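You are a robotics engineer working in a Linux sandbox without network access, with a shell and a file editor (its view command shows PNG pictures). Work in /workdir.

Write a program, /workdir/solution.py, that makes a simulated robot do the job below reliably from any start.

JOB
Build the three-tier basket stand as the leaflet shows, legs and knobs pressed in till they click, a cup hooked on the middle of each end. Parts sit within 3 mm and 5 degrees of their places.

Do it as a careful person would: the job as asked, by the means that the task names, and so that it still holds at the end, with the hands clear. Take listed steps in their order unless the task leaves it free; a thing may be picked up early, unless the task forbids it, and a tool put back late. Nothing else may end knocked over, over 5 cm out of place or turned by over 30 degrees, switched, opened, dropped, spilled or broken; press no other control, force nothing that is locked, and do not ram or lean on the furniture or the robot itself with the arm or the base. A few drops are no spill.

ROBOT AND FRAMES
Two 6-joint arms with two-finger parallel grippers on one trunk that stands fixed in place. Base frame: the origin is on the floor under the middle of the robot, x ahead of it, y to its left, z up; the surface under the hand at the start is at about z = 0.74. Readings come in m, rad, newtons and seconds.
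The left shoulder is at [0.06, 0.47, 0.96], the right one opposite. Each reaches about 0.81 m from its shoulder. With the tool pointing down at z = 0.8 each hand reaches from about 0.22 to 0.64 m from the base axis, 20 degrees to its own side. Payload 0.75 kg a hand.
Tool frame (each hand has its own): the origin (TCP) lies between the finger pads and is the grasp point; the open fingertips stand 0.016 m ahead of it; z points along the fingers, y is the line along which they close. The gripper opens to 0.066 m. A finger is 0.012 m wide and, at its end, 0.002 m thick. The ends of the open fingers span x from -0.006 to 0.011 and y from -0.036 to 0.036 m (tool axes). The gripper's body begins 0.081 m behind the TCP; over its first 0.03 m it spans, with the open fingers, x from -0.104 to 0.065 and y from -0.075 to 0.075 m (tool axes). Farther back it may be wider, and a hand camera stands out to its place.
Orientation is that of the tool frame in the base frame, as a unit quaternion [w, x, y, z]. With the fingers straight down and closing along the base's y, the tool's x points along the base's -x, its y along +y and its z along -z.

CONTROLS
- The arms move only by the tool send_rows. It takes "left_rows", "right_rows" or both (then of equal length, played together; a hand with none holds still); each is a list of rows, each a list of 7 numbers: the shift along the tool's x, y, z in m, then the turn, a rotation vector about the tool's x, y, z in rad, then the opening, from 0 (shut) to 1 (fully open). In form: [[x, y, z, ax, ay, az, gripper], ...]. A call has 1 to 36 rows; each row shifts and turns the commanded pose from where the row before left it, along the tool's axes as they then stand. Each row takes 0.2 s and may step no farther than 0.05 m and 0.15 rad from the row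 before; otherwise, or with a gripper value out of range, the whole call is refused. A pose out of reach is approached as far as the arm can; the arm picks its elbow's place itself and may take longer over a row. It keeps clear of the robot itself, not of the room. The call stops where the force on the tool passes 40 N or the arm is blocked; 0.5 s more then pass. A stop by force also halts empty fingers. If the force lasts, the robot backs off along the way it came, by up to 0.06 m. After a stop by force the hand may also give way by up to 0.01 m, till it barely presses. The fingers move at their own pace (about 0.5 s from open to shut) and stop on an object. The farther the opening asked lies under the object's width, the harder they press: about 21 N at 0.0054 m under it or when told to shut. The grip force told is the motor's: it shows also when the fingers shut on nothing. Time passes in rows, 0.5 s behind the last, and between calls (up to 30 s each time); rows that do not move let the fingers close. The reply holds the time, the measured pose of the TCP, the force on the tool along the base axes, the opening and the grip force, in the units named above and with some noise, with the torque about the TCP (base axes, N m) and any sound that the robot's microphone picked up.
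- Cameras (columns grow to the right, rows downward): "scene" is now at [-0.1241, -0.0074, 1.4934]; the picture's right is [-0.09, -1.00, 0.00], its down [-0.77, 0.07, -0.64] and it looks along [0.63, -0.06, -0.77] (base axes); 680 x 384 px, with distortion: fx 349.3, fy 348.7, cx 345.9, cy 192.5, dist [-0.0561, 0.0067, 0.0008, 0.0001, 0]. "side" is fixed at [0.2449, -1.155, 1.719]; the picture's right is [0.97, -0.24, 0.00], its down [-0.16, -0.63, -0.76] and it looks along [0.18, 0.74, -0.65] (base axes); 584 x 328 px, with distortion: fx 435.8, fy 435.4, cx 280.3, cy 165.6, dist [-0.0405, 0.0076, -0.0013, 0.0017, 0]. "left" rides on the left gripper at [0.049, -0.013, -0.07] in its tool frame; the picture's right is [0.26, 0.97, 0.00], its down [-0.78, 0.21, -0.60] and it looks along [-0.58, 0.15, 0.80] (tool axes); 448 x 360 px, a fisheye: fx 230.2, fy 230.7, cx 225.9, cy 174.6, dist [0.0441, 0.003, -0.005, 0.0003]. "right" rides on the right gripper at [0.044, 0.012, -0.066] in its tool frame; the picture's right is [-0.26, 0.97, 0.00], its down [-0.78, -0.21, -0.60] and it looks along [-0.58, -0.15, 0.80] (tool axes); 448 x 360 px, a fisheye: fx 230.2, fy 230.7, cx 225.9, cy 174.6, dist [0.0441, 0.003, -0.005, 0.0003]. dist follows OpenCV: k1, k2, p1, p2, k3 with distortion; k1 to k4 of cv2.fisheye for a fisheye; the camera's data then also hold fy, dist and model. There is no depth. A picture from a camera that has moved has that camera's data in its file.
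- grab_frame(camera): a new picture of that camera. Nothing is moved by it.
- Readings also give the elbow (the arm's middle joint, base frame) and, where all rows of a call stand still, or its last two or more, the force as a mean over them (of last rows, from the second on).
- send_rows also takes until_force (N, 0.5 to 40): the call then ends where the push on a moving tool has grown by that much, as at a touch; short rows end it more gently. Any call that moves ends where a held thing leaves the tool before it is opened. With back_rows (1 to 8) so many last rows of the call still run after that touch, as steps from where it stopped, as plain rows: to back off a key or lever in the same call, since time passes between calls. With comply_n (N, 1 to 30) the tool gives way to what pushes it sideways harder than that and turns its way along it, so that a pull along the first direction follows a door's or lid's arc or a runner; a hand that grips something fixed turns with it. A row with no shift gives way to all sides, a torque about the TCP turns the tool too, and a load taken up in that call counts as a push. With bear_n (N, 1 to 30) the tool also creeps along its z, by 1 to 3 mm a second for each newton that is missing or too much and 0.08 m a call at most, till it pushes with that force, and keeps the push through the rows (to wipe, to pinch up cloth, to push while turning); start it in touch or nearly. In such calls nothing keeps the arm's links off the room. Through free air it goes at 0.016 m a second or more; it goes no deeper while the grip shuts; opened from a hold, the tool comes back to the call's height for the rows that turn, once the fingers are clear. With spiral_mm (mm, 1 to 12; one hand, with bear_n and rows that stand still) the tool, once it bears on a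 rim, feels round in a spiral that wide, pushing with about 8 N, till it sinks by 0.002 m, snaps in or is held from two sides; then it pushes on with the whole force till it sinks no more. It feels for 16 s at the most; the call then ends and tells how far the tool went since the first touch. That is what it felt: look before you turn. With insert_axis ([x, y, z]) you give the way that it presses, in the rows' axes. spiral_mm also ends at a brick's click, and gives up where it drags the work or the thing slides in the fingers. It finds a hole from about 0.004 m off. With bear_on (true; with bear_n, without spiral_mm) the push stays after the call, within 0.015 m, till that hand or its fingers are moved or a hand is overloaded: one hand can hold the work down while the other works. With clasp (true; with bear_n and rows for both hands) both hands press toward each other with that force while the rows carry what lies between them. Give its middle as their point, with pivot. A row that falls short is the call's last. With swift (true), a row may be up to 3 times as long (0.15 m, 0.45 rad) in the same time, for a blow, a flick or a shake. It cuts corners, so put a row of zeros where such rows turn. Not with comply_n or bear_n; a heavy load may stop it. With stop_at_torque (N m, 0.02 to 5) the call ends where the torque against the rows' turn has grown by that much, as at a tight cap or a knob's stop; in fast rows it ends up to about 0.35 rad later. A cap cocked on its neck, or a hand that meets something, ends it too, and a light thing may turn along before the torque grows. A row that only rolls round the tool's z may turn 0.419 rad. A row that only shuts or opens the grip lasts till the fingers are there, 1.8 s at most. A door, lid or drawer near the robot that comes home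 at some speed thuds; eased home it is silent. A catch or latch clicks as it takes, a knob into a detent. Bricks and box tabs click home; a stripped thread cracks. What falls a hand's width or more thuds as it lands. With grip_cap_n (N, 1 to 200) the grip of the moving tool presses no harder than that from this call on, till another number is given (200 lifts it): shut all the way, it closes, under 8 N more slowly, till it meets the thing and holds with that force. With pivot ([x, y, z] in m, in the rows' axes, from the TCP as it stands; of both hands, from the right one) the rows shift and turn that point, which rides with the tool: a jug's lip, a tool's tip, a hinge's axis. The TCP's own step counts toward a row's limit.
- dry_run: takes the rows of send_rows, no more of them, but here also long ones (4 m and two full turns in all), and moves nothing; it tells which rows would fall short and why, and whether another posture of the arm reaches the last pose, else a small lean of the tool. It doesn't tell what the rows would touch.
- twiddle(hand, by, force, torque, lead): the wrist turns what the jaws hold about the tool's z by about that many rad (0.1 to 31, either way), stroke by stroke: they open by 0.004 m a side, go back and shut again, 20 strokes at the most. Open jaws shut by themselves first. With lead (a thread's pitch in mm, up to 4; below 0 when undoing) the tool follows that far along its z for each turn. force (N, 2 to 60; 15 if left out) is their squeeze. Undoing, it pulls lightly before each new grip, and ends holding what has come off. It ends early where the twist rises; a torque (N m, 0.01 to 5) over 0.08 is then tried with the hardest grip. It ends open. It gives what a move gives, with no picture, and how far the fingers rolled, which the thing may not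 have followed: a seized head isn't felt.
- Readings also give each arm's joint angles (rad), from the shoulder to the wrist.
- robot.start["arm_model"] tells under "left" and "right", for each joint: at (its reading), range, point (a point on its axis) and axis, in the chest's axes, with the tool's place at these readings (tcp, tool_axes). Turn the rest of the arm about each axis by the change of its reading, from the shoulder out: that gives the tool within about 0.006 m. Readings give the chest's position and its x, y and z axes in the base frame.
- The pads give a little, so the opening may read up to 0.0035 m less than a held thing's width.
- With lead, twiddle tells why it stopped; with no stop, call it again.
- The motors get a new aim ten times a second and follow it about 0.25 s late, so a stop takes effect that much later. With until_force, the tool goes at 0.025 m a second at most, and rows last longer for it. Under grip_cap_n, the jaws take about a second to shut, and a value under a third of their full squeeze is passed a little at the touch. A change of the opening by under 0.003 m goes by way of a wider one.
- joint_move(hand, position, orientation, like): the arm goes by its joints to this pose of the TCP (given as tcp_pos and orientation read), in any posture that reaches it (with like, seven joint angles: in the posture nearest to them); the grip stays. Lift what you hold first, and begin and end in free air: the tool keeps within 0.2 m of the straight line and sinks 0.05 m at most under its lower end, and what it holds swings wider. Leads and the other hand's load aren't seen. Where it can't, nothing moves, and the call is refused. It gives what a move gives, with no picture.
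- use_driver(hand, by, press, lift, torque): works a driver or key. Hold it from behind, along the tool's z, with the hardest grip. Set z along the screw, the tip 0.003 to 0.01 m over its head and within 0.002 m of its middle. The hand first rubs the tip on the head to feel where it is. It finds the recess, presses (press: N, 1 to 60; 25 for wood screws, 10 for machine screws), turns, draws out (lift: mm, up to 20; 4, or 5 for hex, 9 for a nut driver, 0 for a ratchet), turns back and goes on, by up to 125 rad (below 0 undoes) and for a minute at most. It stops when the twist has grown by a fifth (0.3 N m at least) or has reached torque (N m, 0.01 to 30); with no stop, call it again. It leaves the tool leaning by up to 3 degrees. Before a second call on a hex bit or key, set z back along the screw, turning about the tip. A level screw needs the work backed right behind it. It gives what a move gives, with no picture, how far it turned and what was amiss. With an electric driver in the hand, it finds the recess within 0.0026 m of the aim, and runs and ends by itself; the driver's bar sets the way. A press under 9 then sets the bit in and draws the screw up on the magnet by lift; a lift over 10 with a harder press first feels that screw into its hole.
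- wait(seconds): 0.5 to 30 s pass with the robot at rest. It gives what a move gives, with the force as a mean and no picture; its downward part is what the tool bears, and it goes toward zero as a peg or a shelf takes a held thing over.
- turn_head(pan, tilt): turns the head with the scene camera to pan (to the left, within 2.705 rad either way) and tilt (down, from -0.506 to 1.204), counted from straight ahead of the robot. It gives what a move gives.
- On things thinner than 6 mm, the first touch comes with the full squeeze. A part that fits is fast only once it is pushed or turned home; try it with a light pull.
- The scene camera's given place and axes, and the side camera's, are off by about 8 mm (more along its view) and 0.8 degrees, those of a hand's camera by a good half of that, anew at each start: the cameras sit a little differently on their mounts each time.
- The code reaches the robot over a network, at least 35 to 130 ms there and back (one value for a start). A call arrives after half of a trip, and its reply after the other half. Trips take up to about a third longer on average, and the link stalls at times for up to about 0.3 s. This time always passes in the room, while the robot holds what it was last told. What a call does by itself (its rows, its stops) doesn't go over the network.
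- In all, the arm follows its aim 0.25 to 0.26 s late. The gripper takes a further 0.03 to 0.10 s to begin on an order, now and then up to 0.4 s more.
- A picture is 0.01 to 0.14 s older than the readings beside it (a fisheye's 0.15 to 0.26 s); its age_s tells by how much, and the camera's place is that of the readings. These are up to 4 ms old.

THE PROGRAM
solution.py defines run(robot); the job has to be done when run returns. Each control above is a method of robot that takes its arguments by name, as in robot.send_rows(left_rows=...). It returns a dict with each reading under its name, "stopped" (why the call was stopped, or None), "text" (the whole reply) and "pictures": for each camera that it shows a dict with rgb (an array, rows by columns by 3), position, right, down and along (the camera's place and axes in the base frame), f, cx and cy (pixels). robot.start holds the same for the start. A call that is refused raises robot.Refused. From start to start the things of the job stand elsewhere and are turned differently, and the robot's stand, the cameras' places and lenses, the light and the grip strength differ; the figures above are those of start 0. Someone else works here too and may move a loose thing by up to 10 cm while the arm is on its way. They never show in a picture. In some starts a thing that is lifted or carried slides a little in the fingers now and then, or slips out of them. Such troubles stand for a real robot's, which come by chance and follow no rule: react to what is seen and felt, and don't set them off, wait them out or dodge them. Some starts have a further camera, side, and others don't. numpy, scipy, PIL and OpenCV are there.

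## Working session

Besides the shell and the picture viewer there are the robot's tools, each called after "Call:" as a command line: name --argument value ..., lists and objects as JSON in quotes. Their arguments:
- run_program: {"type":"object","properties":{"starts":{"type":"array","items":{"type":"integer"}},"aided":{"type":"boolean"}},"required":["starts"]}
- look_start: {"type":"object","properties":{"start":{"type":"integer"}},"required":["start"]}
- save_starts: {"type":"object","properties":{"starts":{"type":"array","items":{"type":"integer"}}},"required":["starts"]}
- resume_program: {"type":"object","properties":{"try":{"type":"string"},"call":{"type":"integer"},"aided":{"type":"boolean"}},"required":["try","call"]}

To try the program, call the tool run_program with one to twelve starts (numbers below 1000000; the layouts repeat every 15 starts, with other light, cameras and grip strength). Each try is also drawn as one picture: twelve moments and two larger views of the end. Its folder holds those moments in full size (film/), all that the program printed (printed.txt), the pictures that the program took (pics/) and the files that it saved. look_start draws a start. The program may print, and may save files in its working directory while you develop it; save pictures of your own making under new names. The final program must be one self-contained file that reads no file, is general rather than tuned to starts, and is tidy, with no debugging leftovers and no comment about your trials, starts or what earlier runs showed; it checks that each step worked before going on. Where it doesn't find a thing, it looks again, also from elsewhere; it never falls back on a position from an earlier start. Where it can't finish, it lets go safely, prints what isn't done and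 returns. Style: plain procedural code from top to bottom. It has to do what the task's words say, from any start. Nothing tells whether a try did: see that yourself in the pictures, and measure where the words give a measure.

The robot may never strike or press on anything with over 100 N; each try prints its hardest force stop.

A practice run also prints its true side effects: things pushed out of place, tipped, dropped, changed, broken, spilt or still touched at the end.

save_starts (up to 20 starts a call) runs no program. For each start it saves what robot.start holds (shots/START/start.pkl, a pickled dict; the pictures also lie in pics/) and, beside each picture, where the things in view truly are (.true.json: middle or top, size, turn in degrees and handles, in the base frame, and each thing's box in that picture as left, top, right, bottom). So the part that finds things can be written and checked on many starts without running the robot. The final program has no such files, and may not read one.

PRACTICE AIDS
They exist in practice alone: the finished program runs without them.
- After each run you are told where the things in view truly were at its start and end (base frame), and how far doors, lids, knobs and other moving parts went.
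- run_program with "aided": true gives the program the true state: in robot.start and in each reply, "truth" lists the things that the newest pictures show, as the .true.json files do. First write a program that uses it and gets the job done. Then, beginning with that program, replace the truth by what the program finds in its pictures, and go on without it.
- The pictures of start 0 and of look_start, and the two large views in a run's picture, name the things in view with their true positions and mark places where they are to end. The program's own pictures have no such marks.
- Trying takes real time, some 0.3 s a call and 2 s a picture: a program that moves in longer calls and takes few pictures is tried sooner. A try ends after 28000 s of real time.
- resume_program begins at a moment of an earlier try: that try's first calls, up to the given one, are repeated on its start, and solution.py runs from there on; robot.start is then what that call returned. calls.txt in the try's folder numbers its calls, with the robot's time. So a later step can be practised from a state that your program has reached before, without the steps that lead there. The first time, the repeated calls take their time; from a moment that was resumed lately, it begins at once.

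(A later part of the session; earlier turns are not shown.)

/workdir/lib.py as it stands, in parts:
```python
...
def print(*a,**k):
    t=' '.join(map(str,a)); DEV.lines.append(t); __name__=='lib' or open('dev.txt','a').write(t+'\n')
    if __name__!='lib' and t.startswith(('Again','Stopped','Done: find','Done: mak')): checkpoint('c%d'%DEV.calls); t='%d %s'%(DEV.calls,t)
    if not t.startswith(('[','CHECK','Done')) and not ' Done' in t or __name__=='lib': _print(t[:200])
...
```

Call:
run_program --starts '[171,172,173,174,175,176,177,178,179,180,181,182]'

```text
start 171: the program ran to its end; ended at 966 s after 580 calls; force stops 0; side effects: none; picture: runs/083_start171/film.png
truly, at the start (base frame, m): yellow tier basket middle [0.346, 0.241, 0.766], turned -168.0 degrees; green tier basket middle [0.297, -0.367, 0.766], turned 90.0 degrees; hook-on cup middle [0.5, -0.429, 0.771], turned -22.0 degrees; hook-on cup middle [0.643, 0.283, 0.762], turned 125.0 degrees; push-in leg middle [0.515, 0.085, 0.793], turned -90.0 degrees; push-in leg middle [0.515, 0.132, 0.793], turned -90.0 degrees; push-in leg middle [0.515, 0.179, 0.793], turned -90.0 degrees; push-in leg middle [0.515, 0.226, 0.793], turned -90.0 degrees; push-in leg middle [0.515, -0.205, 0.793], turned -90.0 degrees; push-in leg middle [0.515, -0.252, 0.793], turned -90.0 degrees; push-in leg middle [0.515, -0.299, 0.793], turned -90.0 degrees; push-in leg middle [0.515, -0.346, 0.793], turned -90.0 degrees; corner knob middle [0.399, 0.068, 0.764], turned 28.0 degrees; corner knob middle [0.467, -0.276, 0.764], turned -52.0 degrees; corner knob middle [0.559, 0.119, 0.764], turned -99.0 degrees; corner knob middle [0.401, -0.375, 0.764], turned 115.0 degrees
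truly, at the end (base frame, m): yellow tier basket middle [0.451, -0.066, 0.862], turned 87.0 degrees; green tier basket middle [0.451, -0.066, 0.957], turned -93.0 degrees; hook-on cup middle [0.444, -0.181, 0.955], turned -93.0 degrees; hook-on cup middle [0.457, 0.048, 0.955], turned 87.0 degrees; push-in leg middle [0.516, 0.021, 0.815], turned -53.0 degrees; push-in leg middle [0.395, 0.028, 0.815], turned -63.0 degrees; push-in leg middle [0.516, 0.021, 0.91], turned -164.0 degrees; push-in leg middle [0.395, 0.028, 0.91], turned -144.0 degrees; push-in leg middle [0.385, -0.153, 0.815], turned -104.0 degrees; push-in leg middle [0.506, -0.159, 0.815], turned -105.0 degrees; push-in leg middle [0.385, -0.153, 0.91], turned -104.0 degrees; push-in leg middle [0.506, -0.16, 0.91], turned -143.0 degrees; corner knob middle [0.395, 0.027, 0.978], turned 5.0 degrees; corner knob middle [0.506, -0.16, 0.978], turned -46.0 degrees; corner knob middle [0.516, 0.021, 0.978], turned -122.0 degrees; corner knob middle [0.385, -0.153, 0.978], turned -148.0 degrees
Done: finding the parts.
Done: making room.
Done: the lower legs.
Done: the yellow basket.
Again, since the leg missed its hole.
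Done: the upper legs.
Done: the green basket.
Done: the knobs.
Done: the first cup.
Done: the second cup.

start 172: the program ran to its end; ended at 1109 s after 654 calls; force stops 0; side effects: none; picture: runs/083_start172/film.png
truly, at the start (base frame, m): yellow tier basket middle [0.403, 0.351, 0.766], turned -103.0 degrees; green tier basket middle [0.41, -0.265, 0.766], turned -90.0 degrees; hook-on cup middle [0.476, -0.464, 0.762], turned -29.0 degrees; hook-on cup middle [0.545, 0.353, 0.771], turned -71.0 degrees; push-in leg middle [0.565, 0.135, 0.793], turned -90.0 degrees; push-in leg middle [0.565, 0.182, 0.793], turned -90.0 degrees; push-in leg middle [0.565, 0.229, 0.793], turned -90.0 degrees; push-in leg middle [0.565, 0.276, 0.793], turned -90.0 degrees; push-in leg middle [0.565, -0.155, 0.793], turned -90.0 degrees; push-in leg middle [0.565, -0.202, 0.793], turned -90.0 degrees; push-in leg middle [0.565, -0.249, 0.793], turned -90.0 degrees; push-in leg middle [0.565, -0.296, 0.793], turned -90.0 degrees; corner knob middle [0.365, 0.194, 0.764], turned 115.0 degrees; corner knob middle [0.315, 0.072, 0.764], turned -18.0 degrees; corner knob middle [0.399, 0.063, 0.764], turned -30.0 degrees; corner knob middle [0.397, 0.105, 0.764], turned -169.0 degrees
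truly, at the end (base frame, m): yellow tier basket middle [0.496, -0.01, 0.862], turned 90.0 degrees; green tier basket middle [0.496, -0.01, 0.957], turned 90.0 degrees; hook-on cup middle [0.496, -0.125, 0.955], turned -90.0 degrees; hook-on cup middle [0.497, 0.105, 0.955], turned 90.0 degrees; push-in leg middle [0.556, 0.081, 0.815], turned -160.0 degrees; push-in leg middle [0.435, 0.081, 0.815], turned -70.0 degrees; push-in leg middle [0.435, 0.081, 0.91], turned -111.0 degrees; push-in leg middle [0.556, 0.08, 0.91], turned -71.0 degrees; push-in leg middle [0.435, -0.1, 0.815], turned -78.0 degrees; push-in leg middle [0.556, -0.1, 0.815], turned -120.0 degrees; push-in leg middle [0.435, -0.1, 0.91], turned -71.0 degrees; push-in leg middle [0.556, -0.101, 0.91], turned -110.0 degrees; corner knob middle [0.435, 0.08, 0.978], turned -95.0 degrees; corner knob middle [0.435, -0.101, 0.978], turned -30.0 degrees; corner knob middle [0.556, -0.101, 0.978], turned -21.0 degrees; corner knob middle [0.556, 0.08, 0.978], turned -167.0 degrees
Done: finding the parts.
Done: making room.
Done: the lower legs.
Done: the yellow basket.
Again, since the leg missed its hole.
Done: the upper legs.
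Done: the green basket.
Again, since the knob isn't where it was.
Done: the knobs.
Done: the first cup.
Done: the second cup.

start 173: the program ran to its end; ended at 920 s after 571 calls; force stops 0; side effects: none; picture: runs/083_start173/film.png
truly, at the start (base frame, m): yellow tier basket middle [0.366, 0.145, 0.766], turned -172.0 degrees; green tier basket middle [0.332, -0.436, 0.766], turned 95.0 degrees; hook-on cup middle [0.543, -0.534, 0.771], turned -113.0 degrees; hook-on cup middle [0.376, 0.295, 0.762], turned 26.0 degrees; push-in leg middle [0.515, -0.015, 0.793], turned -90.0 degrees; push-in leg middle [0.515, 0.032, 0.793], turned -90.0 degrees; push-in leg middle [0.515, 0.079, 0.793], turned -90.0 degrees; push-in leg middle [0.515, 0.126, 0.793], turned -90.0 degrees; push-in leg middle [0.515, -0.305, 0.793], turned -90.0 degrees; push-in leg middle [0.515, -0.352, 0.793], turned -90.0 degrees; push-in leg middle [0.515, -0.399, 0.793], turned -90.0 degrees; push-in leg middle [0.515, -0.446, 0.793], turned -90.0 degrees; corner knob middle [0.472, 0.005, 0.764], turned -109.0 degrees; corner knob middle [0.33, -0.254, 0.764], turned 85.0 degrees; corner knob middle [0.278, -0.162, 0.764], turned 61.0 degrees; corner knob middle [0.353, -0.11, 0.764], turned 56.0 degrees
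truly, at the end (base frame, m): yellow tier basket middle [0.45, -0.156, 0.862], turned 91.0 degrees; green tier basket middle [0.45, -0.156, 0.957], turned -89.0 degrees; hook-on cup middle [0.45, -0.271, 0.955], turned -89.0 degrees; hook-on cup middle [0.448, -0.041, 0.955], turned 91.0 degrees; push-in leg middle [0.509, -0.065, 0.815], turned -99.0 degrees; push-in leg middle [0.388, -0.067, 0.815], turned -69.0 degrees; push-in leg middle [0.51, -0.065, 0.91], turned -159.0 degrees; push-in leg middle [0.389, -0.066, 0.91], turned -89.0 degrees; push-in leg middle [0.391, -0.248, 0.815], turned -140.0 degrees; push-in leg middle [0.512, -0.246, 0.815], turned -159.0 degrees; push-in leg middle [0.391, -0.247, 0.91], turned -60.0 degrees; push-in leg middle [0.512, -0.246, 0.91], turned -149.0 degrees; corner knob middle [0.51, -0.065, 0.978], turned -68.0 degrees; corner knob middle [0.512, -0.246, 0.978], turned 116.0 degrees; corner knob middle [0.391, -0.247, 0.978], turned -48.0 degrees; corner knob middle [0.389, -0.066, 0.978], turned 138.0 degrees
Done: finding the parts.
Done: making room.
Done: the lower legs.
Done: the yellow basket.
Done: the upper legs.
Done: the green basket.
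Done: the knobs.
Done: the first cup.
Done: the second cup.

start 174: the program ran to its end; ended at 1006 s after 607 calls; force stops 0; side effects: none; picture: runs/083_start174/film.png
truly, at the start (base frame, m): yellow tier basket middle [0.469, 0.213, 0.766], turned 104.0 degrees; green tier basket middle [0.449, -0.404, 0.766], turned -124.0 degrees; hook-on cup middle [0.639, -0.572, 0.765], turned 105.0 degrees; hook-on cup middle [0.483, 0.038, 0.771], turned 110.0 degrees; push-in leg middle [0.615, -0.015, 0.793], turned -90.0 degrees; push-in leg middle [0.615, 0.032, 0.793], turned -90.0 degrees; push-in leg middle [0.615, 0.079, 0.793], turned -90.0 degrees; push-in leg middle [0.615, 0.126, 0.793], turned -90.0 degrees; push-in leg middle [0.615, -0.305, 0.793], turned -90.0 degrees; push-in leg middle [0.615, -0.352, 0.793], turned -90.0 degrees; push-in leg middle [0.615, -0.399, 0.793], turned -90.0 degrees; push-in leg middle [0.615, -0.446, 0.793], turned -90.0 degrees; corner knob middle [0.448, -0.156, 0.764], turned 0.0 degrees; corner knob middle [0.369, -0.01, 0.764], turned 167.0 degrees; corner knob middle [0.35, 0.056, 0.755], turned 147.0 degrees; corner knob middle [0.454, -0.064, 0.764], turned -144.0 degrees
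truly, at the end (base frame, m): yellow tier basket middle [0.549, -0.161, 0.862], turned 91.0 degrees; green tier basket middle [0.549, -0.161, 0.957], turned -89.0 degrees; hook-on cup middle [0.551, -0.276, 0.955], turned -89.0 degrees; hook-on cup middle [0.547, -0.046, 0.955], turned 91.0 degrees; push-in leg middle [0.608, -0.069, 0.815], turned -111.0 degrees; push-in leg middle [0.487, -0.072, 0.815], turned -159.0 degrees; push-in leg middle [0.487, -0.072, 0.91], turned -101.0 degrees; push-in leg middle [0.608, -0.069, 0.91], turned -70.0 degrees; push-in leg middle [0.611, -0.25, 0.815], turned -22.0 degrees; push-in leg middle [0.49, -0.253, 0.815], turned -129.0 degrees; push-in leg middle [0.491, -0.253, 0.91], turned -68.0 degrees; push-in leg middle [0.612, -0.25, 0.91], turned -129.0 degrees; corner knob middle [0.491, -0.253, 0.978], turned 110.0 degrees; corner knob middle [0.608, -0.069, 0.978], turned -140.0 degrees; corner knob middle [0.487, -0.072, 0.978], turned 169.0 degrees; corner knob middle [0.612, -0.25, 0.978], turned -114.0 degrees
Done: finding the parts.
Done: making room.
Done: the lower legs.
Done: the yellow basket.
Done: the upper legs.
Done: the green basket.
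Done: the knobs.
Done: the first cup.
Done: the second cup.

start 175: the program ran to its end; ended at 1074 s after 641 calls; force stops 0; side effects: none; picture: runs/083_start175/film.png
truly, at the start (base frame, m): yellow tier basket middle [0.356, 0.213, 0.766], turned -97.0 degrees; green tier basket middle [0.401, -0.415, 0.766], turned 8.0 degrees; hook-on cup middle [0.709, -0.417, 0.762], turned 124.0 degrees; hook-on cup middle [0.524, 0.237, 0.771], turned -65.0 degrees; push-in leg middle [0.565, 0.035, 0.793], turned -90.0 degrees; push-in leg middle [0.565, 0.082, 0.793], turned -90.0 degrees; push-in leg middle [0.565, 0.129, 0.793], turned -90.0 degrees; push-in leg middle [0.565, 0.176, 0.793], turned -90.0 degrees; push-in leg middle [0.565, -0.255, 0.793], turned -90.0 degrees; push-in leg middle [0.565, -0.302, 0.793], turned -90.0 degrees; push-in leg middle [0.565, -0.349, 0.793], turned -90.0 degrees; push-in leg middle [0.565, -0.396, 0.793], turned -90.0 degrees; corner knob middle [0.464, -0.25, 0.764], turned 123.0 degrees; corner knob middle [0.375, 0.068, 0.764], turned -136.0 degrees; corner knob middle [0.304, -0.036, 0.755], turned -62.0 degrees; corner knob middle [0.443, 0.081, 0.764], turned -171.0 degrees
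truly, at the end (base frame, m): yellow tier basket middle [0.504, -0.107, 0.862], turned 91.0 degrees; green tier basket middle [0.504, -0.107, 0.957], turned 91.0 degrees; hook-on cup middle [0.505, -0.222, 0.955], turned -89.0 degrees; hook-on cup middle [0.501, 0.008, 0.955], turned 91.0 degrees; push-in leg middle [0.563, -0.016, 0.815], turned -119.0 degrees; push-in leg middle [0.442, -0.017, 0.815], turned -79.0 degrees; push-in leg middle [0.563, -0.015, 0.91], turned -148.0 degrees; push-in leg middle [0.442, -0.017, 0.91], turned -99.0 degrees; push-in leg middle [0.565, -0.197, 0.815], turned -8.0 degrees; push-in leg middle [0.444, -0.198, 0.815], turned -120.0 degrees; push-in leg middle [0.445, -0.198, 0.91], turned -49.0 degrees; push-in leg middle [0.566, -0.196, 0.91], turned -120.0 degrees; corner knob middle [0.566, -0.197, 0.978], turned 34.0 degrees; corner knob middle [0.442, -0.017, 0.978], turned -125.0 degrees; corner knob middle [0.445, -0.198, 0.978], turned -80.0 degrees; corner knob middle [0.563, -0.016, 0.978], turned -100.0 degrees
Done: finding the parts.
Done: making room.
Done: the lower legs.
Again, since the yellow basket missed a leg.
Done: the yellow basket.
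Done: the upper legs.
Done: the green basket.
Done: the knobs.
Done: the first cup.
Done: the second cup.

start 176: the program ran to its end; ended at 912 s after 563 calls; force stops 0; side effects: none; picture: runs/083_start176/film.png
truly, at the start (base frame, m): yellow tier basket middle [0.41, 0.145, 0.766], turned -90.0 degrees; green tier basket middle [0.403, -0.34, 0.766], turned 97.0 degrees; hook-on cup middle [0.541, -0.474, 0.771], turned 38.0 degrees; hook-on cup middle [0.524, 0.29, 0.768], turned -17.0 degrees; push-in leg middle [0.565, 0.035, 0.793], turned -90.0 degrees; push-in leg middle [0.565, 0.082, 0.793], turned -90.0 degrees; push-in leg middle [0.565, 0.129, 0.793], turned -90.0 degrees; push-in leg middle [0.565, 0.176, 0.793], turned -90.0 degrees; push-in leg middle [0.565, -0.255, 0.793], turned -90.0 degrees; push-in leg middle [0.565, -0.302, 0.793], turned -90.0 degrees; push-in leg middle [0.565, -0.349, 0.793], turned -90.0 degrees; push-in leg middle [0.565, -0.396, 0.793], turned -90.0 degrees; corner knob middle [0.287, 0.069, 0.755], turned 90.0 degrees; corner knob middle [0.526, -0.326, 0.764], turned -80.0 degrees; corner knob middle [0.301, 0.102, 0.755], turned 169.0 degrees; corner knob middle [0.317, -0.156, 0.764], turned -178.0 degrees
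truly, at the end (base frame, m): yellow tier basket middle [0.495, -0.11, 0.862], turned -87.0 degrees; green tier basket middle [0.495, -0.109, 0.957], turned -87.0 degrees; hook-on cup middle [0.501, -0.224, 0.955], turned -87.0 degrees; hook-on cup middle [0.488, 0.006, 0.955], turned 93.0 degrees; push-in leg middle [0.55, -0.016, 0.815], turned -117.0 degrees; push-in leg middle [0.429, -0.023, 0.815], turned -78.0 degrees; push-in leg middle [0.55, -0.016, 0.91], turned -157.0 degrees; push-in leg middle [0.429, -0.023, 0.91], turned -126.0 degrees; push-in leg middle [0.56, -0.197, 0.815], turned -7.0 degrees; push-in leg middle [0.44, -0.204, 0.815], turned -118.0 degrees; push-in leg middle [0.56, -0.196, 0.91], turned 23.0 degrees; push-in leg middle [0.44, -0.203, 0.91], turned -37.0 degrees; corner knob middle [0.429, -0.022, 0.978], turned 24.0 degrees; corner knob middle [0.561, -0.196, 0.978], turned -37.0 degrees; corner knob middle [0.55, -0.015, 0.978], turned -98.0 degrees; corner knob middle [0.44, -0.203, 0.978], turned 165.0 degrees
Done: finding the parts.
Done: making room.
Done: the lower legs.
Done: the yellow basket.
Done: the upper legs.
Done: the green basket.
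Done: the knobs.
Done: the first cup.
Done: the second cup.

start 177: the program ran to its end; ended at 948 s after 598 calls; force stops 0; side effects: none; picture: runs/083_start177/film.png
truly, at the start (base frame, m): yellow tier basket middle [0.408, 0.111, 0.766], turned -170.0 degrees; green tier basket middle [0.434, -0.406, 0.766], turned 82.0 degrees; hook-on cup middle [0.583, -0.502, 0.769], turned -85.0 degrees; hook-on cup middle [0.594, 0.251, 0.771], turned -140.0 degrees; push-in leg middle [0.565, 0.035, 0.793], turned -90.0 degrees; push-in leg middle [0.565, 0.082, 0.793], turned -90.0 degrees; push-in leg middle [0.565, 0.129, 0.793], turned -90.0 degrees; push-in leg middle [0.565, 0.176, 0.793], turned -90.0 degrees; push-in leg middle [0.565, -0.255, 0.793], turned -90.0 degrees; push-in leg middle [0.565, -0.302, 0.793], turned -90.0 degrees; push-in leg middle [0.565, -0.349, 0.793], turned -90.0 degrees; push-in leg middle [0.565, -0.396, 0.793], turned -90.0 degrees; corner knob middle [0.397, -0.185, 0.764], turned -163.0 degrees; corner knob middle [0.39, -0.266, 0.764], turned 129.0 degrees; corner knob middle [0.444, -0.246, 0.764], turned -91.0 degrees; corner knob middle [0.392, -0.099, 0.764], turned 98.0 degrees
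truly, at the end (base frame, m): yellow tier basket middle [0.499, -0.109, 0.862], turned -89.0 degrees; green tier basket middle [0.499, -0.109, 0.957], turned 91.0 degrees; hook-on cup middle [0.5, -0.224, 0.955], turned -89.0 degrees; hook-on cup middle [0.497, 0.006, 0.955], turned 91.0 degrees; push-in leg middle [0.558, -0.017, 0.815], turned -120.0 degrees; push-in leg middle [0.437, -0.019, 0.815], turned -80.0 degrees; push-in leg middle [0.437, -0.019, 0.91], turned -105.0 degrees; push-in leg middle [0.558, -0.018, 0.91], turned -79.0 degrees; push-in leg middle [0.56, -0.198, 0.815], turned -5.0 degrees; push-in leg middle [0.439, -0.2, 0.815], turned -128.0 degrees; push-in leg middle [0.56, -0.199, 0.91], turned 12.0 degrees; push-in leg middle [0.439, -0.2, 0.91], turned -30.0 degrees; corner knob middle [0.558, -0.018, 0.978], turned -152.0 degrees; corner knob middle [0.439, -0.201, 0.978], turned 168.0 degrees; corner knob middle [0.56, -0.199, 0.978], turned -169.0 degrees; corner knob middle [0.437, -0.02, 0.978], turned 160.0 degrees
Done: finding the parts.
Done: making room.
Done: the lower legs.
Done: the yellow basket.
Done: the upper legs.
Done: the green basket.
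Again, since the knob has come loose.
Again, since the knob has clicked in where it stood.
Done: the knobs.
Done: the first cup.
Done: the second cup.

start 178: the program ran to its end; ended at 939 s after 561 calls; force stops 0; side effects: tr knob2 on the floor; picture: runs/083_start178/film.png
truly, at the start (base frame, m): yellow tier basket middle [0.35, 0.224, 0.766], turned 77.0 degrees; green tier basket middle [0.367, -0.376, 0.766], turned 88.0 degrees; hook-on cup middle [0.58, -0.388, 0.768], turned 71.0 degrees; hook-on cup middle [0.334, 0.051, 0.771], turned 79.0 degrees; push-in leg middle [0.515, 0.085, 0.793], turned -90.0 degrees; push-in leg middle [0.515, 0.132, 0.793], turned -90.0 degrees; push-in leg middle [0.515, 0.179, 0.793], turned -90.0 degrees; push-in leg middle [0.515, 0.226, 0.793], turned -90.0 degrees; push-in leg middle [0.515, -0.205, 0.793], turned -90.0 degrees; push-in leg middle [0.515, -0.252, 0.793], turned -90.0 degrees; push-in leg middle [0.515, -0.299, 0.793], turned -90.0 degrees; push-in leg middle [0.515, -0.346, 0.793], turned -90.0 degrees; corner knob middle [0.351, -0.04, 0.764], turned 127.0 degrees; corner knob middle [0.246, -0.226, 0.755], turned 84.0 degrees; corner knob middle [0.25, -0.267, 0.755], turned 85.0 degrees; corner knob middle [0.27, -0.182, 0.764], turned -80.0 degrees
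truly, at the end (base frame, m): yellow tier basket middle [0.448, -0.058, 0.862], turned -91.0 degrees; green tier basket middle [0.448, -0.058, 0.957], turned -91.0 degrees; hook-on cup middle [0.581, -0.388, 0.768], turned 71.0 degrees; hook-on cup middle [0.334, 0.051, 0.771], turned 79.0 degrees; push-in leg middle [0.51, 0.031, 0.815], turned -60.0 degrees; push-in leg middle [0.389, 0.033, 0.815], turned -71.0 degrees; push-in leg middle [0.389, 0.033, 0.91], turned -120.0 degrees; push-in leg middle [0.51, 0.032, 0.91], turned -61.0 degrees; push-in leg middle [0.508, -0.15, 0.815], turned -10.0 degrees; push-in leg middle [0.387, -0.148, 0.815], turned -131.0 degrees; push-in leg middle [0.507, -0.149, 0.91], turned 20.0 degrees; push-in leg middle [0.386, -0.148, 0.91], turned -10.0 degrees; corner knob middle [0.51, 0.031, 0.978], turned 106.0 degrees; corner knob middle [0.507, -0.15, 0.978], turned -56.0 degrees; corner knob middle [-0.418, -0.25, 0.01], turned -77.0 degrees; corner knob middle [0.389, 0.033, 0.978], turned -148.0 degrees
Done: finding the parts.
Done: making room.
Done: the lower legs.
Done: the yellow basket.
Done: the upper legs.
Done: the green basket.
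Again, since the right arm was stopped: stopped in row 10 (right hand): the held thing left the tool; the commanded pose is now the measured one.
Again, since the right arm was stopped: stopped in row 11 (right hand): the held thing left the tool; the commanded pose is now the measured one.
Stopped, since a knob isn't to be found. Not done: the knobs, the first cup, the second cup.

start 179: the program ran to its end; ended at 959 s after 597 calls; force stops 0; side effects: none; picture: runs/083_start179/film.png
truly, at the start (base frame, m): yellow tier basket middle [0.423, 0.171, 0.766], turned -104.0 degrees; green tier basket middle [0.429, -0.396, 0.766], turned 105.0 degrees; hook-on cup middle [0.66, -0.56, 0.762], turned 134.0 degrees; hook-on cup middle [0.596, 0.289, 0.768], turned 150.0 degrees; push-in leg middle [0.565, 0.035, 0.793], turned -90.0 degrees; push-in leg middle [0.565, 0.082, 0.793], turned -90.0 degrees; push-in leg middle [0.565, 0.129, 0.793], turned -90.0 degrees; push-in leg middle [0.565, 0.176, 0.793], turned -90.0 degrees; push-in leg middle [0.565, -0.255, 0.793], turned -90.0 degrees; push-in leg middle [0.565, -0.302, 0.793], turned -90.0 degrees; push-in leg middle [0.565, -0.349, 0.793], turned -90.0 degrees; push-in leg middle [0.565, -0.396, 0.793], turned -90.0 degrees; corner knob middle [0.599, -0.129, 0.764], turned 146.0 degrees; corner knob middle [0.312, -0.233, 0.764], turned -170.0 degrees; corner knob middle [0.358, 0.023, 0.764], turned 45.0 degrees; corner knob middle [0.293, -0.337, 0.755], turned -116.0 degrees
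truly, at the end (base frame, m): yellow tier basket middle [0.501, -0.105, 0.862], turned -87.0 degrees; green tier basket middle [0.501, -0.105, 0.957], turned -87.0 degrees; hook-on cup middle [0.507, -0.22, 0.955], turned -87.0 degrees; hook-on cup middle [0.495, 0.01, 0.955], turned 93.0 degrees; push-in leg middle [0.557, -0.012, 0.815], turned -106.0 degrees; push-in leg middle [0.436, -0.018, 0.815], turned -77.0 degrees; push-in leg middle [0.436, -0.018, 0.91], turned -108.0 degrees; push-in leg middle [0.557, -0.012, 0.91], turned -57.0 degrees; push-in leg middle [0.566, -0.193, 0.815], turned -6.0 degrees; push-in leg middle [0.445, -0.199, 0.815], turned -117.0 degrees; push-in leg middle [0.566, -0.193, 0.91], turned 23.0 degrees; push-in leg middle [0.445, -0.199, 0.91], turned -36.0 degrees; corner knob middle [0.566, -0.192, 0.978], turned -151.0 degrees; corner knob middle [0.436, -0.018, 0.978], turned 113.0 degrees; corner knob middle [0.557, -0.011, 0.978], turned -3.0 degrees; corner knob middle [0.445, -0.199, 0.978], turned 98.0 degrees
Done: finding the parts.
Done: making room.
Done: the lower legs.
Done: the yellow basket.
Done: the upper legs.
Done: the green basket.
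Done: the knobs.
Done: the first cup.
Done: the second cup.

start 180: the program ran to its end; ended at 1037 s after 639 calls; force stops 0; side effects: none; picture: runs/083_start180/film.png
truly, at the start (base frame, m): yellow tier basket middle [0.403, 0.241, 0.766], turned -47.0 degrees; green tier basket middle [0.41, -0.365, 0.766], turned -90.0 degrees; hook-on cup middle [0.508, -0.568, 0.762], turned -168.0 degrees; hook-on cup middle [0.662, 0.276, 0.762], turned -15.0 degrees; push-in leg middle [0.565, 0.035, 0.793], turned -90.0 degrees; push-in leg middle [0.565, 0.082, 0.793], turned -90.0 degrees; push-in leg middle [0.565, 0.129, 0.793], turned -90.0 degrees; push-in leg middle [0.565, 0.176, 0.793], turned -90.0 degrees; push-in leg middle [0.565, -0.255, 0.793], turned -90.0 degrees; push-in leg middle [0.565, -0.302, 0.793], turned -90.0 degrees; push-in leg middle [0.565, -0.349, 0.793], turned -90.0 degrees; push-in leg middle [0.565, -0.396, 0.793], turned -90.0 degrees; corner knob middle [0.597, -0.101, 0.764], turned -159.0 degrees; corner knob middle [0.311, -0.243, 0.764], turned -24.0 degrees; corner knob middle [0.448, 0.022, 0.764], turned -152.0 degrees; corner knob middle [0.401, -0.062, 0.764], turned 9.0 degrees
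truly, at the end (base frame, m): yellow tier basket middle [0.506, -0.113, 0.862], turned -91.0 degrees; green tier basket middle [0.506, -0.113, 0.957], turned 89.0 degrees; hook-on cup middle [0.505, -0.228, 0.955], turned -91.0 degrees; hook-on cup middle [0.509, 0.002, 0.955], turned 89.0 degrees; push-in leg middle [0.568, -0.023, 0.815], turned -121.0 degrees; push-in leg middle [0.447, -0.021, 0.815], turned -81.0 degrees; push-in leg middle [0.447, -0.021, 0.91], turned -102.0 degrees; push-in leg middle [0.568, -0.023, 0.91], turned -41.0 degrees; push-in leg middle [0.444, -0.202, 0.815], turned -102.0 degrees; push-in leg middle [0.565, -0.204, 0.815], turned -151.0 degrees; push-in leg middle [0.444, -0.202, 0.91], turned -41.0 degrees; push-in leg middle [0.565, -0.204, 0.91], turned -120.0 degrees; corner knob middle [0.566, -0.204, 0.978], turned -139.0 degrees; corner knob middle [0.445, -0.202, 0.978], turned 176.0 degrees; corner knob middle [0.568, -0.023, 0.978], turned -93.0 degrees; corner knob middle [0.447, -0.021, 0.978], turned 78.0 degrees
Done: finding the parts.
Done: making room.
Done: the lower legs.
Done: the yellow basket.
Again, since the leg missed its hole.
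Done: the upper legs.
Done: the green basket.
Done: the knobs.
Done: the first cup.
Done: the second cup.

start 181: the program ran to its end; ended at 1266 s after 744 calls; force stops 0; side effects: none; picture: runs/083_start181/film.png
truly, at the start (base frame, m): yellow tier basket middle [0.41, 0.145, 0.766], turned -90.0 degrees; green tier basket middle [0.392, -0.332, 0.766], turned 12.0 degrees; hook-on cup middle [0.557, -0.58, 0.762], turned -173.0 degrees; hook-on cup middle [0.548, 0.298, 0.767], turned -43.0 degrees; push-in leg middle [0.565, 0.035, 0.793], turned -90.0 degrees; push-in leg middle [0.565, 0.082, 0.793], turned -90.0 degrees; push-in leg middle [0.565, 0.129, 0.793], turned -90.0 degrees; push-in leg middle [0.565, 0.176, 0.793], turned -90.0 degrees; push-in leg middle [0.565, -0.255, 0.793], turned -90.0 degrees; push-in leg middle [0.565, -0.302, 0.793], turned -90.0 degrees; push-in leg middle [0.565, -0.349, 0.793], turned -90.0 degrees; push-in leg middle [0.565, -0.396, 0.793], turned -90.0 degrees; corner knob middle [0.35, -0.105, 0.764], turned 98.0 degrees; corner knob middle [0.303, 0.129, 0.755], turned 156.0 degrees; corner knob middle [0.294, -0.065, 0.755], turned 50.0 degrees; corner knob middle [0.378, -0.142, 0.764], turned 17.0 degrees
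truly, at the end (base frame, m): yellow tier basket middle [0.479, -0.089, 0.862], turned -104.0 degrees; green tier basket middle [0.479, -0.089, 0.957], turned -104.0 degrees; hook-on cup middle [0.452, -0.201, 0.955], turned -104.0 degrees; hook-on cup middle [0.509, 0.022, 0.955], turned 76.0 degrees; push-in leg middle [0.56, -0.016, 0.815], turned -136.0 degrees; push-in leg middle [0.443, 0.014, 0.815], turned -95.0 degrees; push-in leg middle [0.56, -0.017, 0.91], turned -144.0 degrees; push-in leg middle [0.443, 0.014, 0.91], turned -94.0 degrees; push-in leg middle [0.398, -0.161, 0.815], turned -116.0 degrees; push-in leg middle [0.515, -0.192, 0.815], turned -135.0 degrees; push-in leg middle [0.398, -0.162, 0.91], turned -44.0 degrees; push-in leg middle [0.515, -0.192, 0.91], turned -113.0 degrees; corner knob middle [0.56, -0.017, 0.978], turned -166.0 degrees; corner knob middle [0.443, 0.013, 0.978], turned -49.0 degrees; corner knob middle [0.398, -0.162, 0.978], turned 63.0 degrees; corner knob middle [0.515, -0.192, 0.978], turned 72.0 degrees
Done: finding the parts.
Done: making room.
Done: the lower legs.
Done: the yellow basket.
Again, since the leg didn't click.
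Again, since the leg missed its hole.
Again, since the leg missed its hole.
Done: the upper legs.
Done: the green basket.
Done: the knobs.
Done: the first cup.
Again, since the cup's hook missed the rim.
Again, since the left hand finds no free way.
Again, since the left hand finds no free way.
Done: the second cup.

start 182: the program ran to its end; ended at 1020 s after 614 calls; force stops 0; side effects: none; picture: runs/083_start182/film.png
truly, at the start (base frame, m): yellow tier basket middle [0.373, 0.116, 0.766], turned 88.0 degrees; green tier basket middle [0.391, -0.454, 0.766], turned -175.0 degrees; hook-on cup middle [0.366, -0.257, 0.771], turned -36.0 degrees; hook-on cup middle [0.522, 0.359, 0.762], turned 54.0 degrees; push-in leg middle [0.565, 0.035, 0.793], turned -90.0 degrees; push-in leg middle [0.565, 0.082, 0.793], turned -90.0 degrees; push-in leg middle [0.565, 0.129, 0.793], turned -90.0 degrees; push-in leg middle [0.565, 0.176, 0.793], turned -90.0 degrees; push-in leg middle [0.565, -0.255, 0.793], turned -90.0 degrees; push-in leg middle [0.565, -0.302, 0.793], turned -90.0 degrees; push-in leg middle [0.565, -0.349, 0.793], turned -90.0 degrees; push-in leg middle [0.565, -0.396, 0.793], turned -90.0 degrees; corner knob middle [0.304, -0.229, 0.755], turned 17.0 degrees; corner knob middle [0.604, -0.243, 0.764], turned 10.0 degrees; corner knob middle [0.389, -0.163, 0.764], turned -36.0 degrees; corner knob middle [0.481, 0.044, 0.764], turned -155.0 degrees
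truly, at the end (base frame, m): yellow tier basket middle [0.5, -0.11, 0.862], turned 90.0 degrees; green tier basket middle [0.5, -0.11, 0.957], turned -90.0 degrees; hook-on cup middle [0.5, -0.225, 0.955], turned -90.0 degrees; hook-on cup middle [0.499, 0.005, 0.955], turned 90.0 degrees; push-in leg middle [0.56, -0.02, 0.815], turned -120.0 degrees; push-in leg middle [0.439, -0.02, 0.815], turned -60.0 degrees; push-in leg middle [0.56, -0.02, 0.91], turned -149.0 degrees; push-in leg middle [0.439, -0.02, 0.91], turned -97.0 degrees; push-in leg middle [0.44, -0.201, 0.815], turned -111.0 degrees; push-in leg middle [0.561, -0.201, 0.815], turned -151.0 degrees; push-in leg middle [0.44, -0.201, 0.91], turned -40.0 degrees; push-in leg middle [0.561, -0.201, 0.91], turned -120.0 degrees; corner knob middle [0.44, -0.201, 0.978], turned -13.0 degrees; corner knob middle [0.561, -0.2, 0.978], turned 130.0 degrees; corner knob middle [0.439, -0.02, 0.978], turned 33.0 degrees; corner knob middle [0.56, -0.019, 0.978], turned -106.0 degrees
Done: finding the parts.
Done: making room.
Done: the lower legs.
Done: the yellow basket.
Done: the upper legs.
Done: the green basket.
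Again, since the knob isn't where it was.
Done: the knobs.
Done: the first cup.
Done: the second cup.
```

```bash
cd /workdir && cat tmp/cups.py; ls runs/083_start178 runs/083_start181; ls runs/083_start178/pics | tail -8; cat runs/083_start181/printed.txt
```

```text
import numpy as np
D={147:([(.563,-.021),(.436,-.198),(.557,-.202),(.442,-.017)],[(.496,-.225),(.503,.005)]),
148:([(.504,.029),(.387,-.155),(.508,-.152),(.383,.026)],[(.448,-.178),(.443,.052)]),
149:([(.558,-.198),(.436,-.018),(.557,-.017),(.437,-.199)],[(.497,-.223),(.498,.007)]),
150:([(.444,-.018),(.441,-.199),(.565,-.02),(.562,-.201)],[(.502,-.224),(.504,.006)]),
151:([(.439,-.198),(.561,-.018),(.44,-.017),(.56,-.199)],[(.499,-.223),(.499,.007)]),
152:([(.44,-.196),(.561,-.197),(.441,-.015),(.562,-.016)],[(.5,-.221),(.501,.009)]),
153:([(.441,.031),(.436,-.15),(.561,.028),(.557,-.153)],[(.496,-.176),(.501,.054)]),
154:([(.51,-.066),(.389,-.067),(.512,-.247),(.391,-.248)],[(.452,-.272),(.45,-.042)]),
155:([(.435,-.102),(.436,.079),(.557,.078),(.556,-.103)],[(.494,-.127),(.497,.103)]),
156:([(.388,.029),(.509,-.152),(.509,.029),(.388,-.152)],[(.448,-.177),(.447,.053)]),
157:([(.439,.078),(.439,-.103),(.56,-.103),(.56,.078)],[(.5,-.127),(.5,.103)]),
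158:([(.509,-.062),(.515,-.243),(.394,-.247),(.388,-.067)],[(.455,-.27),(.447,-.04)])}
for s,(k,c) in D.items():
    k=np.array(k);m=k.mean(0);u=k[k[:,1]>m[1]].mean(0)-m;u/=np.linalg.norm(u)
    print(s,[round(1000*float(np.linalg.norm(np.array(p)-(m+sg*.115*u))),1) for p,sg in zip(c,(-1,1))])
runs/083_start178:
calls.txt
film
film.png
pics
printed.txt
solution.py

runs/083_start181:
calls.txt
film
film.png
pics
printed.txt
solution.py
604_left.json
604_left.png
606_left.json
606_left.png
608_left.json
608_left.png
610_left.json
610_left.png
Done: finding the parts.
Done: making room.
Done: the lower legs.
Done: the yellow basket.
Again, since the leg didn't click.
Again, since the leg missed its hole.
Again, since the leg missed its hole.
Done: the upper legs.
Done: the green basket.
Done: the knobs.
Done: the first cup.
Again, since the cup's hook missed the rim.
Again, since the left hand finds no free way.
Again, since the left hand finds no free way.
Done: the second cup.
```

View /workdir/runs/083_start178/film.png

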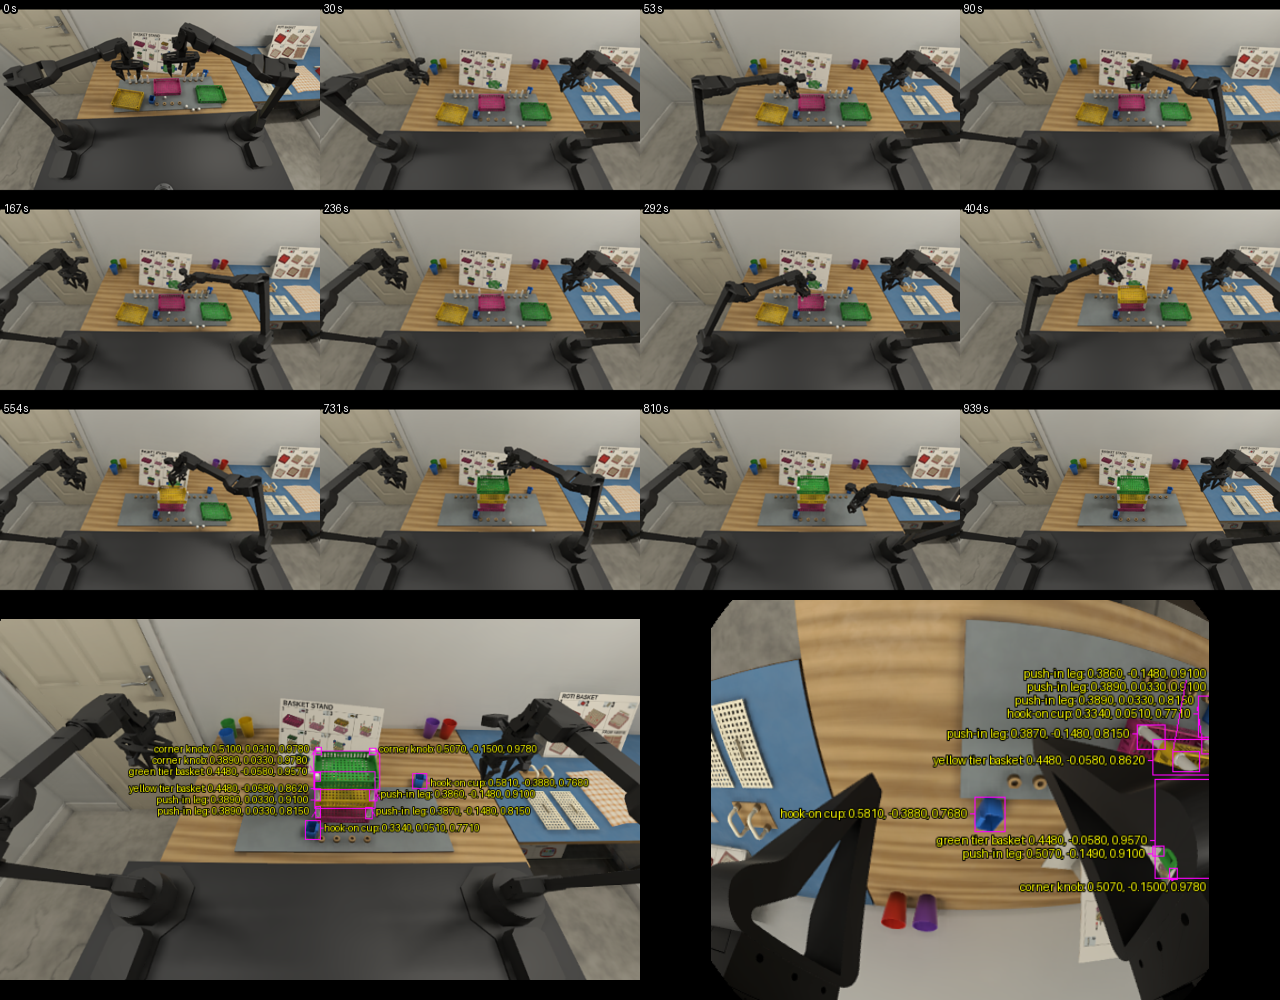

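View /workdir/runs/083_start181/film.png

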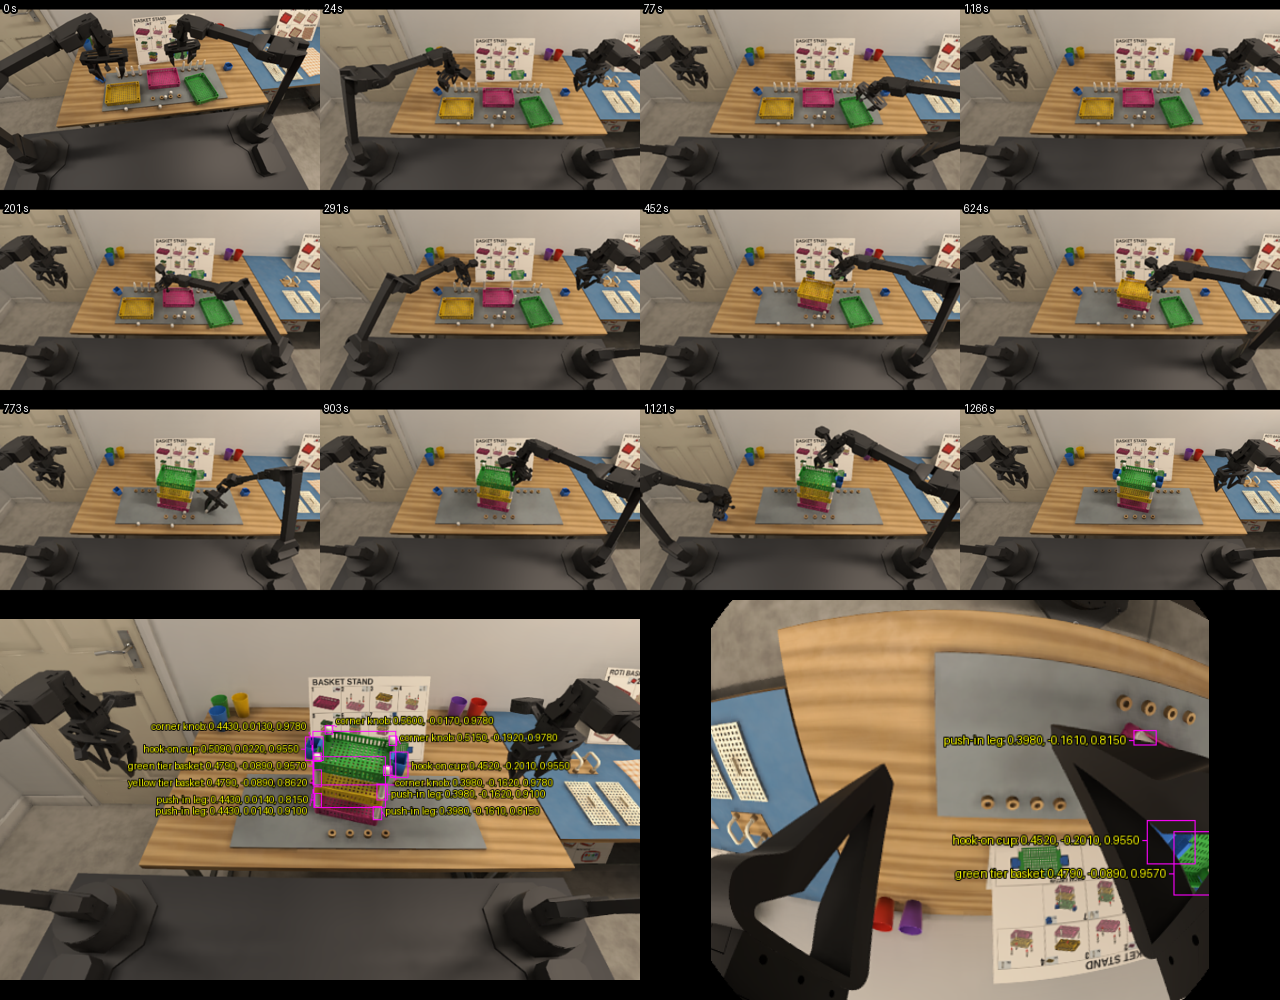

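```bash
cd /workdir && cat > tmp/cups2.py <<'EOF'
import numpy as np
D={171:([(.395,.027),(.506,-.16),(.516,.021),(.385,-.153)],[(.444,-.181),(.457,.048)]),
172:([(.435,.08),(.435,-.101),(.556,-.101),(.556,.08)],[(.496,-.125),(.497,.105)]),
173:([(.51,-.065),(.512,-.246),(.391,-.247),(.389,-.066)],[(.45,-.271),(.448,-.041)]),
174:([(.491,-.253),(.608,-.069),(.487,-.072),(.612,-.25)],[(.551,-.276),(.547,-.046)]),
175:([(.566,-.197),(.442,-.017),(.445,-.198),(.563,-.016)],[(.505,-.222),(.501,.008)]),
176:([(.429,-.022),(.561,-.196),(.55,-.015),(.44,-.203)],[(.501,-.224),(.488,.006)]),
177:([(.558,-.018),(.439,-.201),(.56,-.199),(.437,-.02)],[(.5,-.224),(.497,.006)]),
179:([(.566,-.192),(.436,-.018),(.557,-.011),(.445,-.199)],[(.507,-.22),(.495,.01)]),
180:([(.566,-.204),(.445,-.202),(.568,-.023),(.447,-.021)],[(.505,-.228),(.509,.002)]),
181:([(.56,-.017),(.443,.013),(.398,-.162),(.515,-.192)],[(.452,-.201),(.509,.022)]),
182:([(.44,-.201),(.561,-.2),(.439,-.02),(.56,-.019)],[(.5,-.225),(.499,.005)])}
for s,(k,c) in D.items():
    k=np.array(k);m=k.mean(0);u=k[k[:,1]>m[1]].mean(0)-m;u/=np.linalg.norm(u)
    print(s,[round(1000*float(np.linalg.norm(np.array(p)-(m+sg*.115*u))),1) for p,sg in zip(c,(-1,1))])
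EOF
python3 tmp/cups2.py; cat callmap.py; grep -n "left the tool" runs/083_start178/calls.txt | cut -c1-260; head -3 runs/083_start178/calls.txt | cut -c1-300
```

```text
171 [0.2, 0.6]
172 [0.7, 1.6]
173 [1.8, 1.2]
174 [1.0, 0.0]
175 [0.9, 1.1]
176 [1.0, 0.2]
177 [0.5, 0.6]
179 [0.3, 0.3]
180 [0.6, 1.3]
181 [1.6, 1.4]
182 [0.6, 0.4]
import glob,sys,json
f='runs/'+sys.argv[1]
calls=[l.split() for l in open(f+'/calls.txt') if l[0].isdigit()]
g=[c for c in calls if c[3]=='grab_frame']; P=sorted(p for p in glob.glob(f+'/pics/*.png') if not p.split('/')[-1].startswith('000'))
print(len(g),len(P))
name={c[0]:p.split('/')[-1][:-4] for c,p in zip(g[::-1],P[::-1])}
a,b=map(int,sys.argv[2:4]); t0=float(calls[a-2][1])
for c in calls[a-1:b]: print(c[0],'%.1f'%(float(c[1])-t0),name.get(c[0],c[3][:4]),end=' | '); t0=float(c[1])
1 0.8 s joint_move
2 1.5 s joint_move
3 4.8 s send_rows
```

```bash
cd /workdir && cat sheet.py; awk 'NR>=405 && NR<=520' runs/083_start178/calls.txt | cut -c1-150
```

```text
import cv2,numpy as np,sys,glob
f=sys.argv[1]; ims=[]
for n in sys.argv[3:]:
    p=glob.glob(f'runs/{f}/pics/{int(n):03d}_*.png')[0]; im=cv2.imread(p); cv2.putText(im,p.split('/')[-1][:-4],(30,20),0,0.6,(0,255,255),2); ims.append(cv2.resize(im,(448,360)))
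c=int(sys.argv[2])
while len(ims)%c: ims.append(ims[0]*0)
cv2.imwrite('tmp/a.png',np.vstack([np.hstack(ims[i:i+c]) for i in range(0,len(ims),c)]))
405 655.6 s send_rows
406 661.2 s send_rows
407 661.2 s grab_frame
408 662.4 s send_rows
409 663.4 s send_rows
410 664.5 s send_rows
411 665.7 s send_rows
412 666.8 s send_rows
413 667.8 s send_rows
414 669.1 s send_rows
415 671.3 s send_rows
416 671.4 s grab_frame
417 674.2 s send_rows
418 674.9 s joint_move
419 676.5 s send_rows
420 680.1 s send_rows
421 680.2 s grab_frame
422 682.4 s send_rows
423 682.5 s grab_frame
424 686.5 s send_rows
425 686.6 s grab_frame
426 693.4 s send_rows
427 693.4 s grab_frame
428 699.0 s send_rows
429 702.2 s send_rows
430 702.3 s grab_frame
431 704.3 s send_rows
432 705.2 s send_rows
433 706.2 s send_rows
434 707.4 s send_rows
435 708.3 s send_rows
436 709.3 s send_rows
437 710.6 s send_rows
438 712.8 s send_rows
439 712.8 s grab_frame
440 719.2 s send_rows
441 719.2 s grab_frame
442 721.5 s send_rows
443 721.5 s grab_frame
444 725.5 s send_rows
445 726.5 s send_rows
446 727.6 s send_rows
447 728.8 s send_rows
448 729.8 s send_rows
449 730.7 s send_rows
450 731.7 s send_rows
451 732.6 s send_rows
452 733.6 s send_rows
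453 734.6 s send_rows
454 735.9 s send_rows
455 738.1 s send_rows
456 745.2 s send_rows
457 745.2 s grab_frame
458 747.2 s send_rows
459 748.2 s send_rows
460 749.4 s send_rows
461 750.5 s send_rows
462 751.7 s send_rows
463 752.8 s send_rows
464 754.2 s send_rows
465 756.4 s send_rows
466 756.4 s grab_frame
467 761.8 s send_rows
468 761.8 s grab_frame
469 764.1 s send_rows
470 764.2 s grab_frame
471 766.2 s send_rows
472 767.4 s send_rows
473 768.5 s send_rows
474 769.5 s send_rows
475 770.4 s send_rows
476 771.6 s send_rows
477 772.6 s send_rows
478 773.7 s send_rows
479 777.5 s send_rows
480 779.4 s send_rows
481 781.4 s send_rows
482 782.4 s send_rows
483 783.7 s send_rows
484 785.9 s send_rows
485 791.3 s send_rows
486 791.4 s grab_frame
487 793.3 s send_rows
488 794.3 s send_rows
489 795.5 s send_rows
490 796.6 s send_rows
491 797.6 s send_rows
492 798.5 s send_rows
493 799.9 s send_rows
494 802.0 s send_rows
495 802.1 s grab_frame
496 805.3 s send_rows
497 806.0 s joint_move
498 807.6 s send_rows
499 810.2 s send_rows
500 810.3 s grab_frame
501 812.5 s send_rows
502 812.6 s grab_frame
503 816.9 s send_rows
504 816.9 s grab_frame
505 823.9 s send_rows
506 823.9 s grab_frame
507 831.8 s send_rows
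508 831.9 s grab_frame
509 834.8 s send_rows
510 834.9 s grab_frame
511 838.9 s send_rows
512 839.0 s grab_frame
513 842.7 s send_rows
514 842.8 s grab_frame
515 845.5 s send_rows
516 845.5 s grab_frame
517 848.8 s send_rows
518 848.9 s grab_frame
519 852.8 s send_rows
520 852.8 s grab_frame
```

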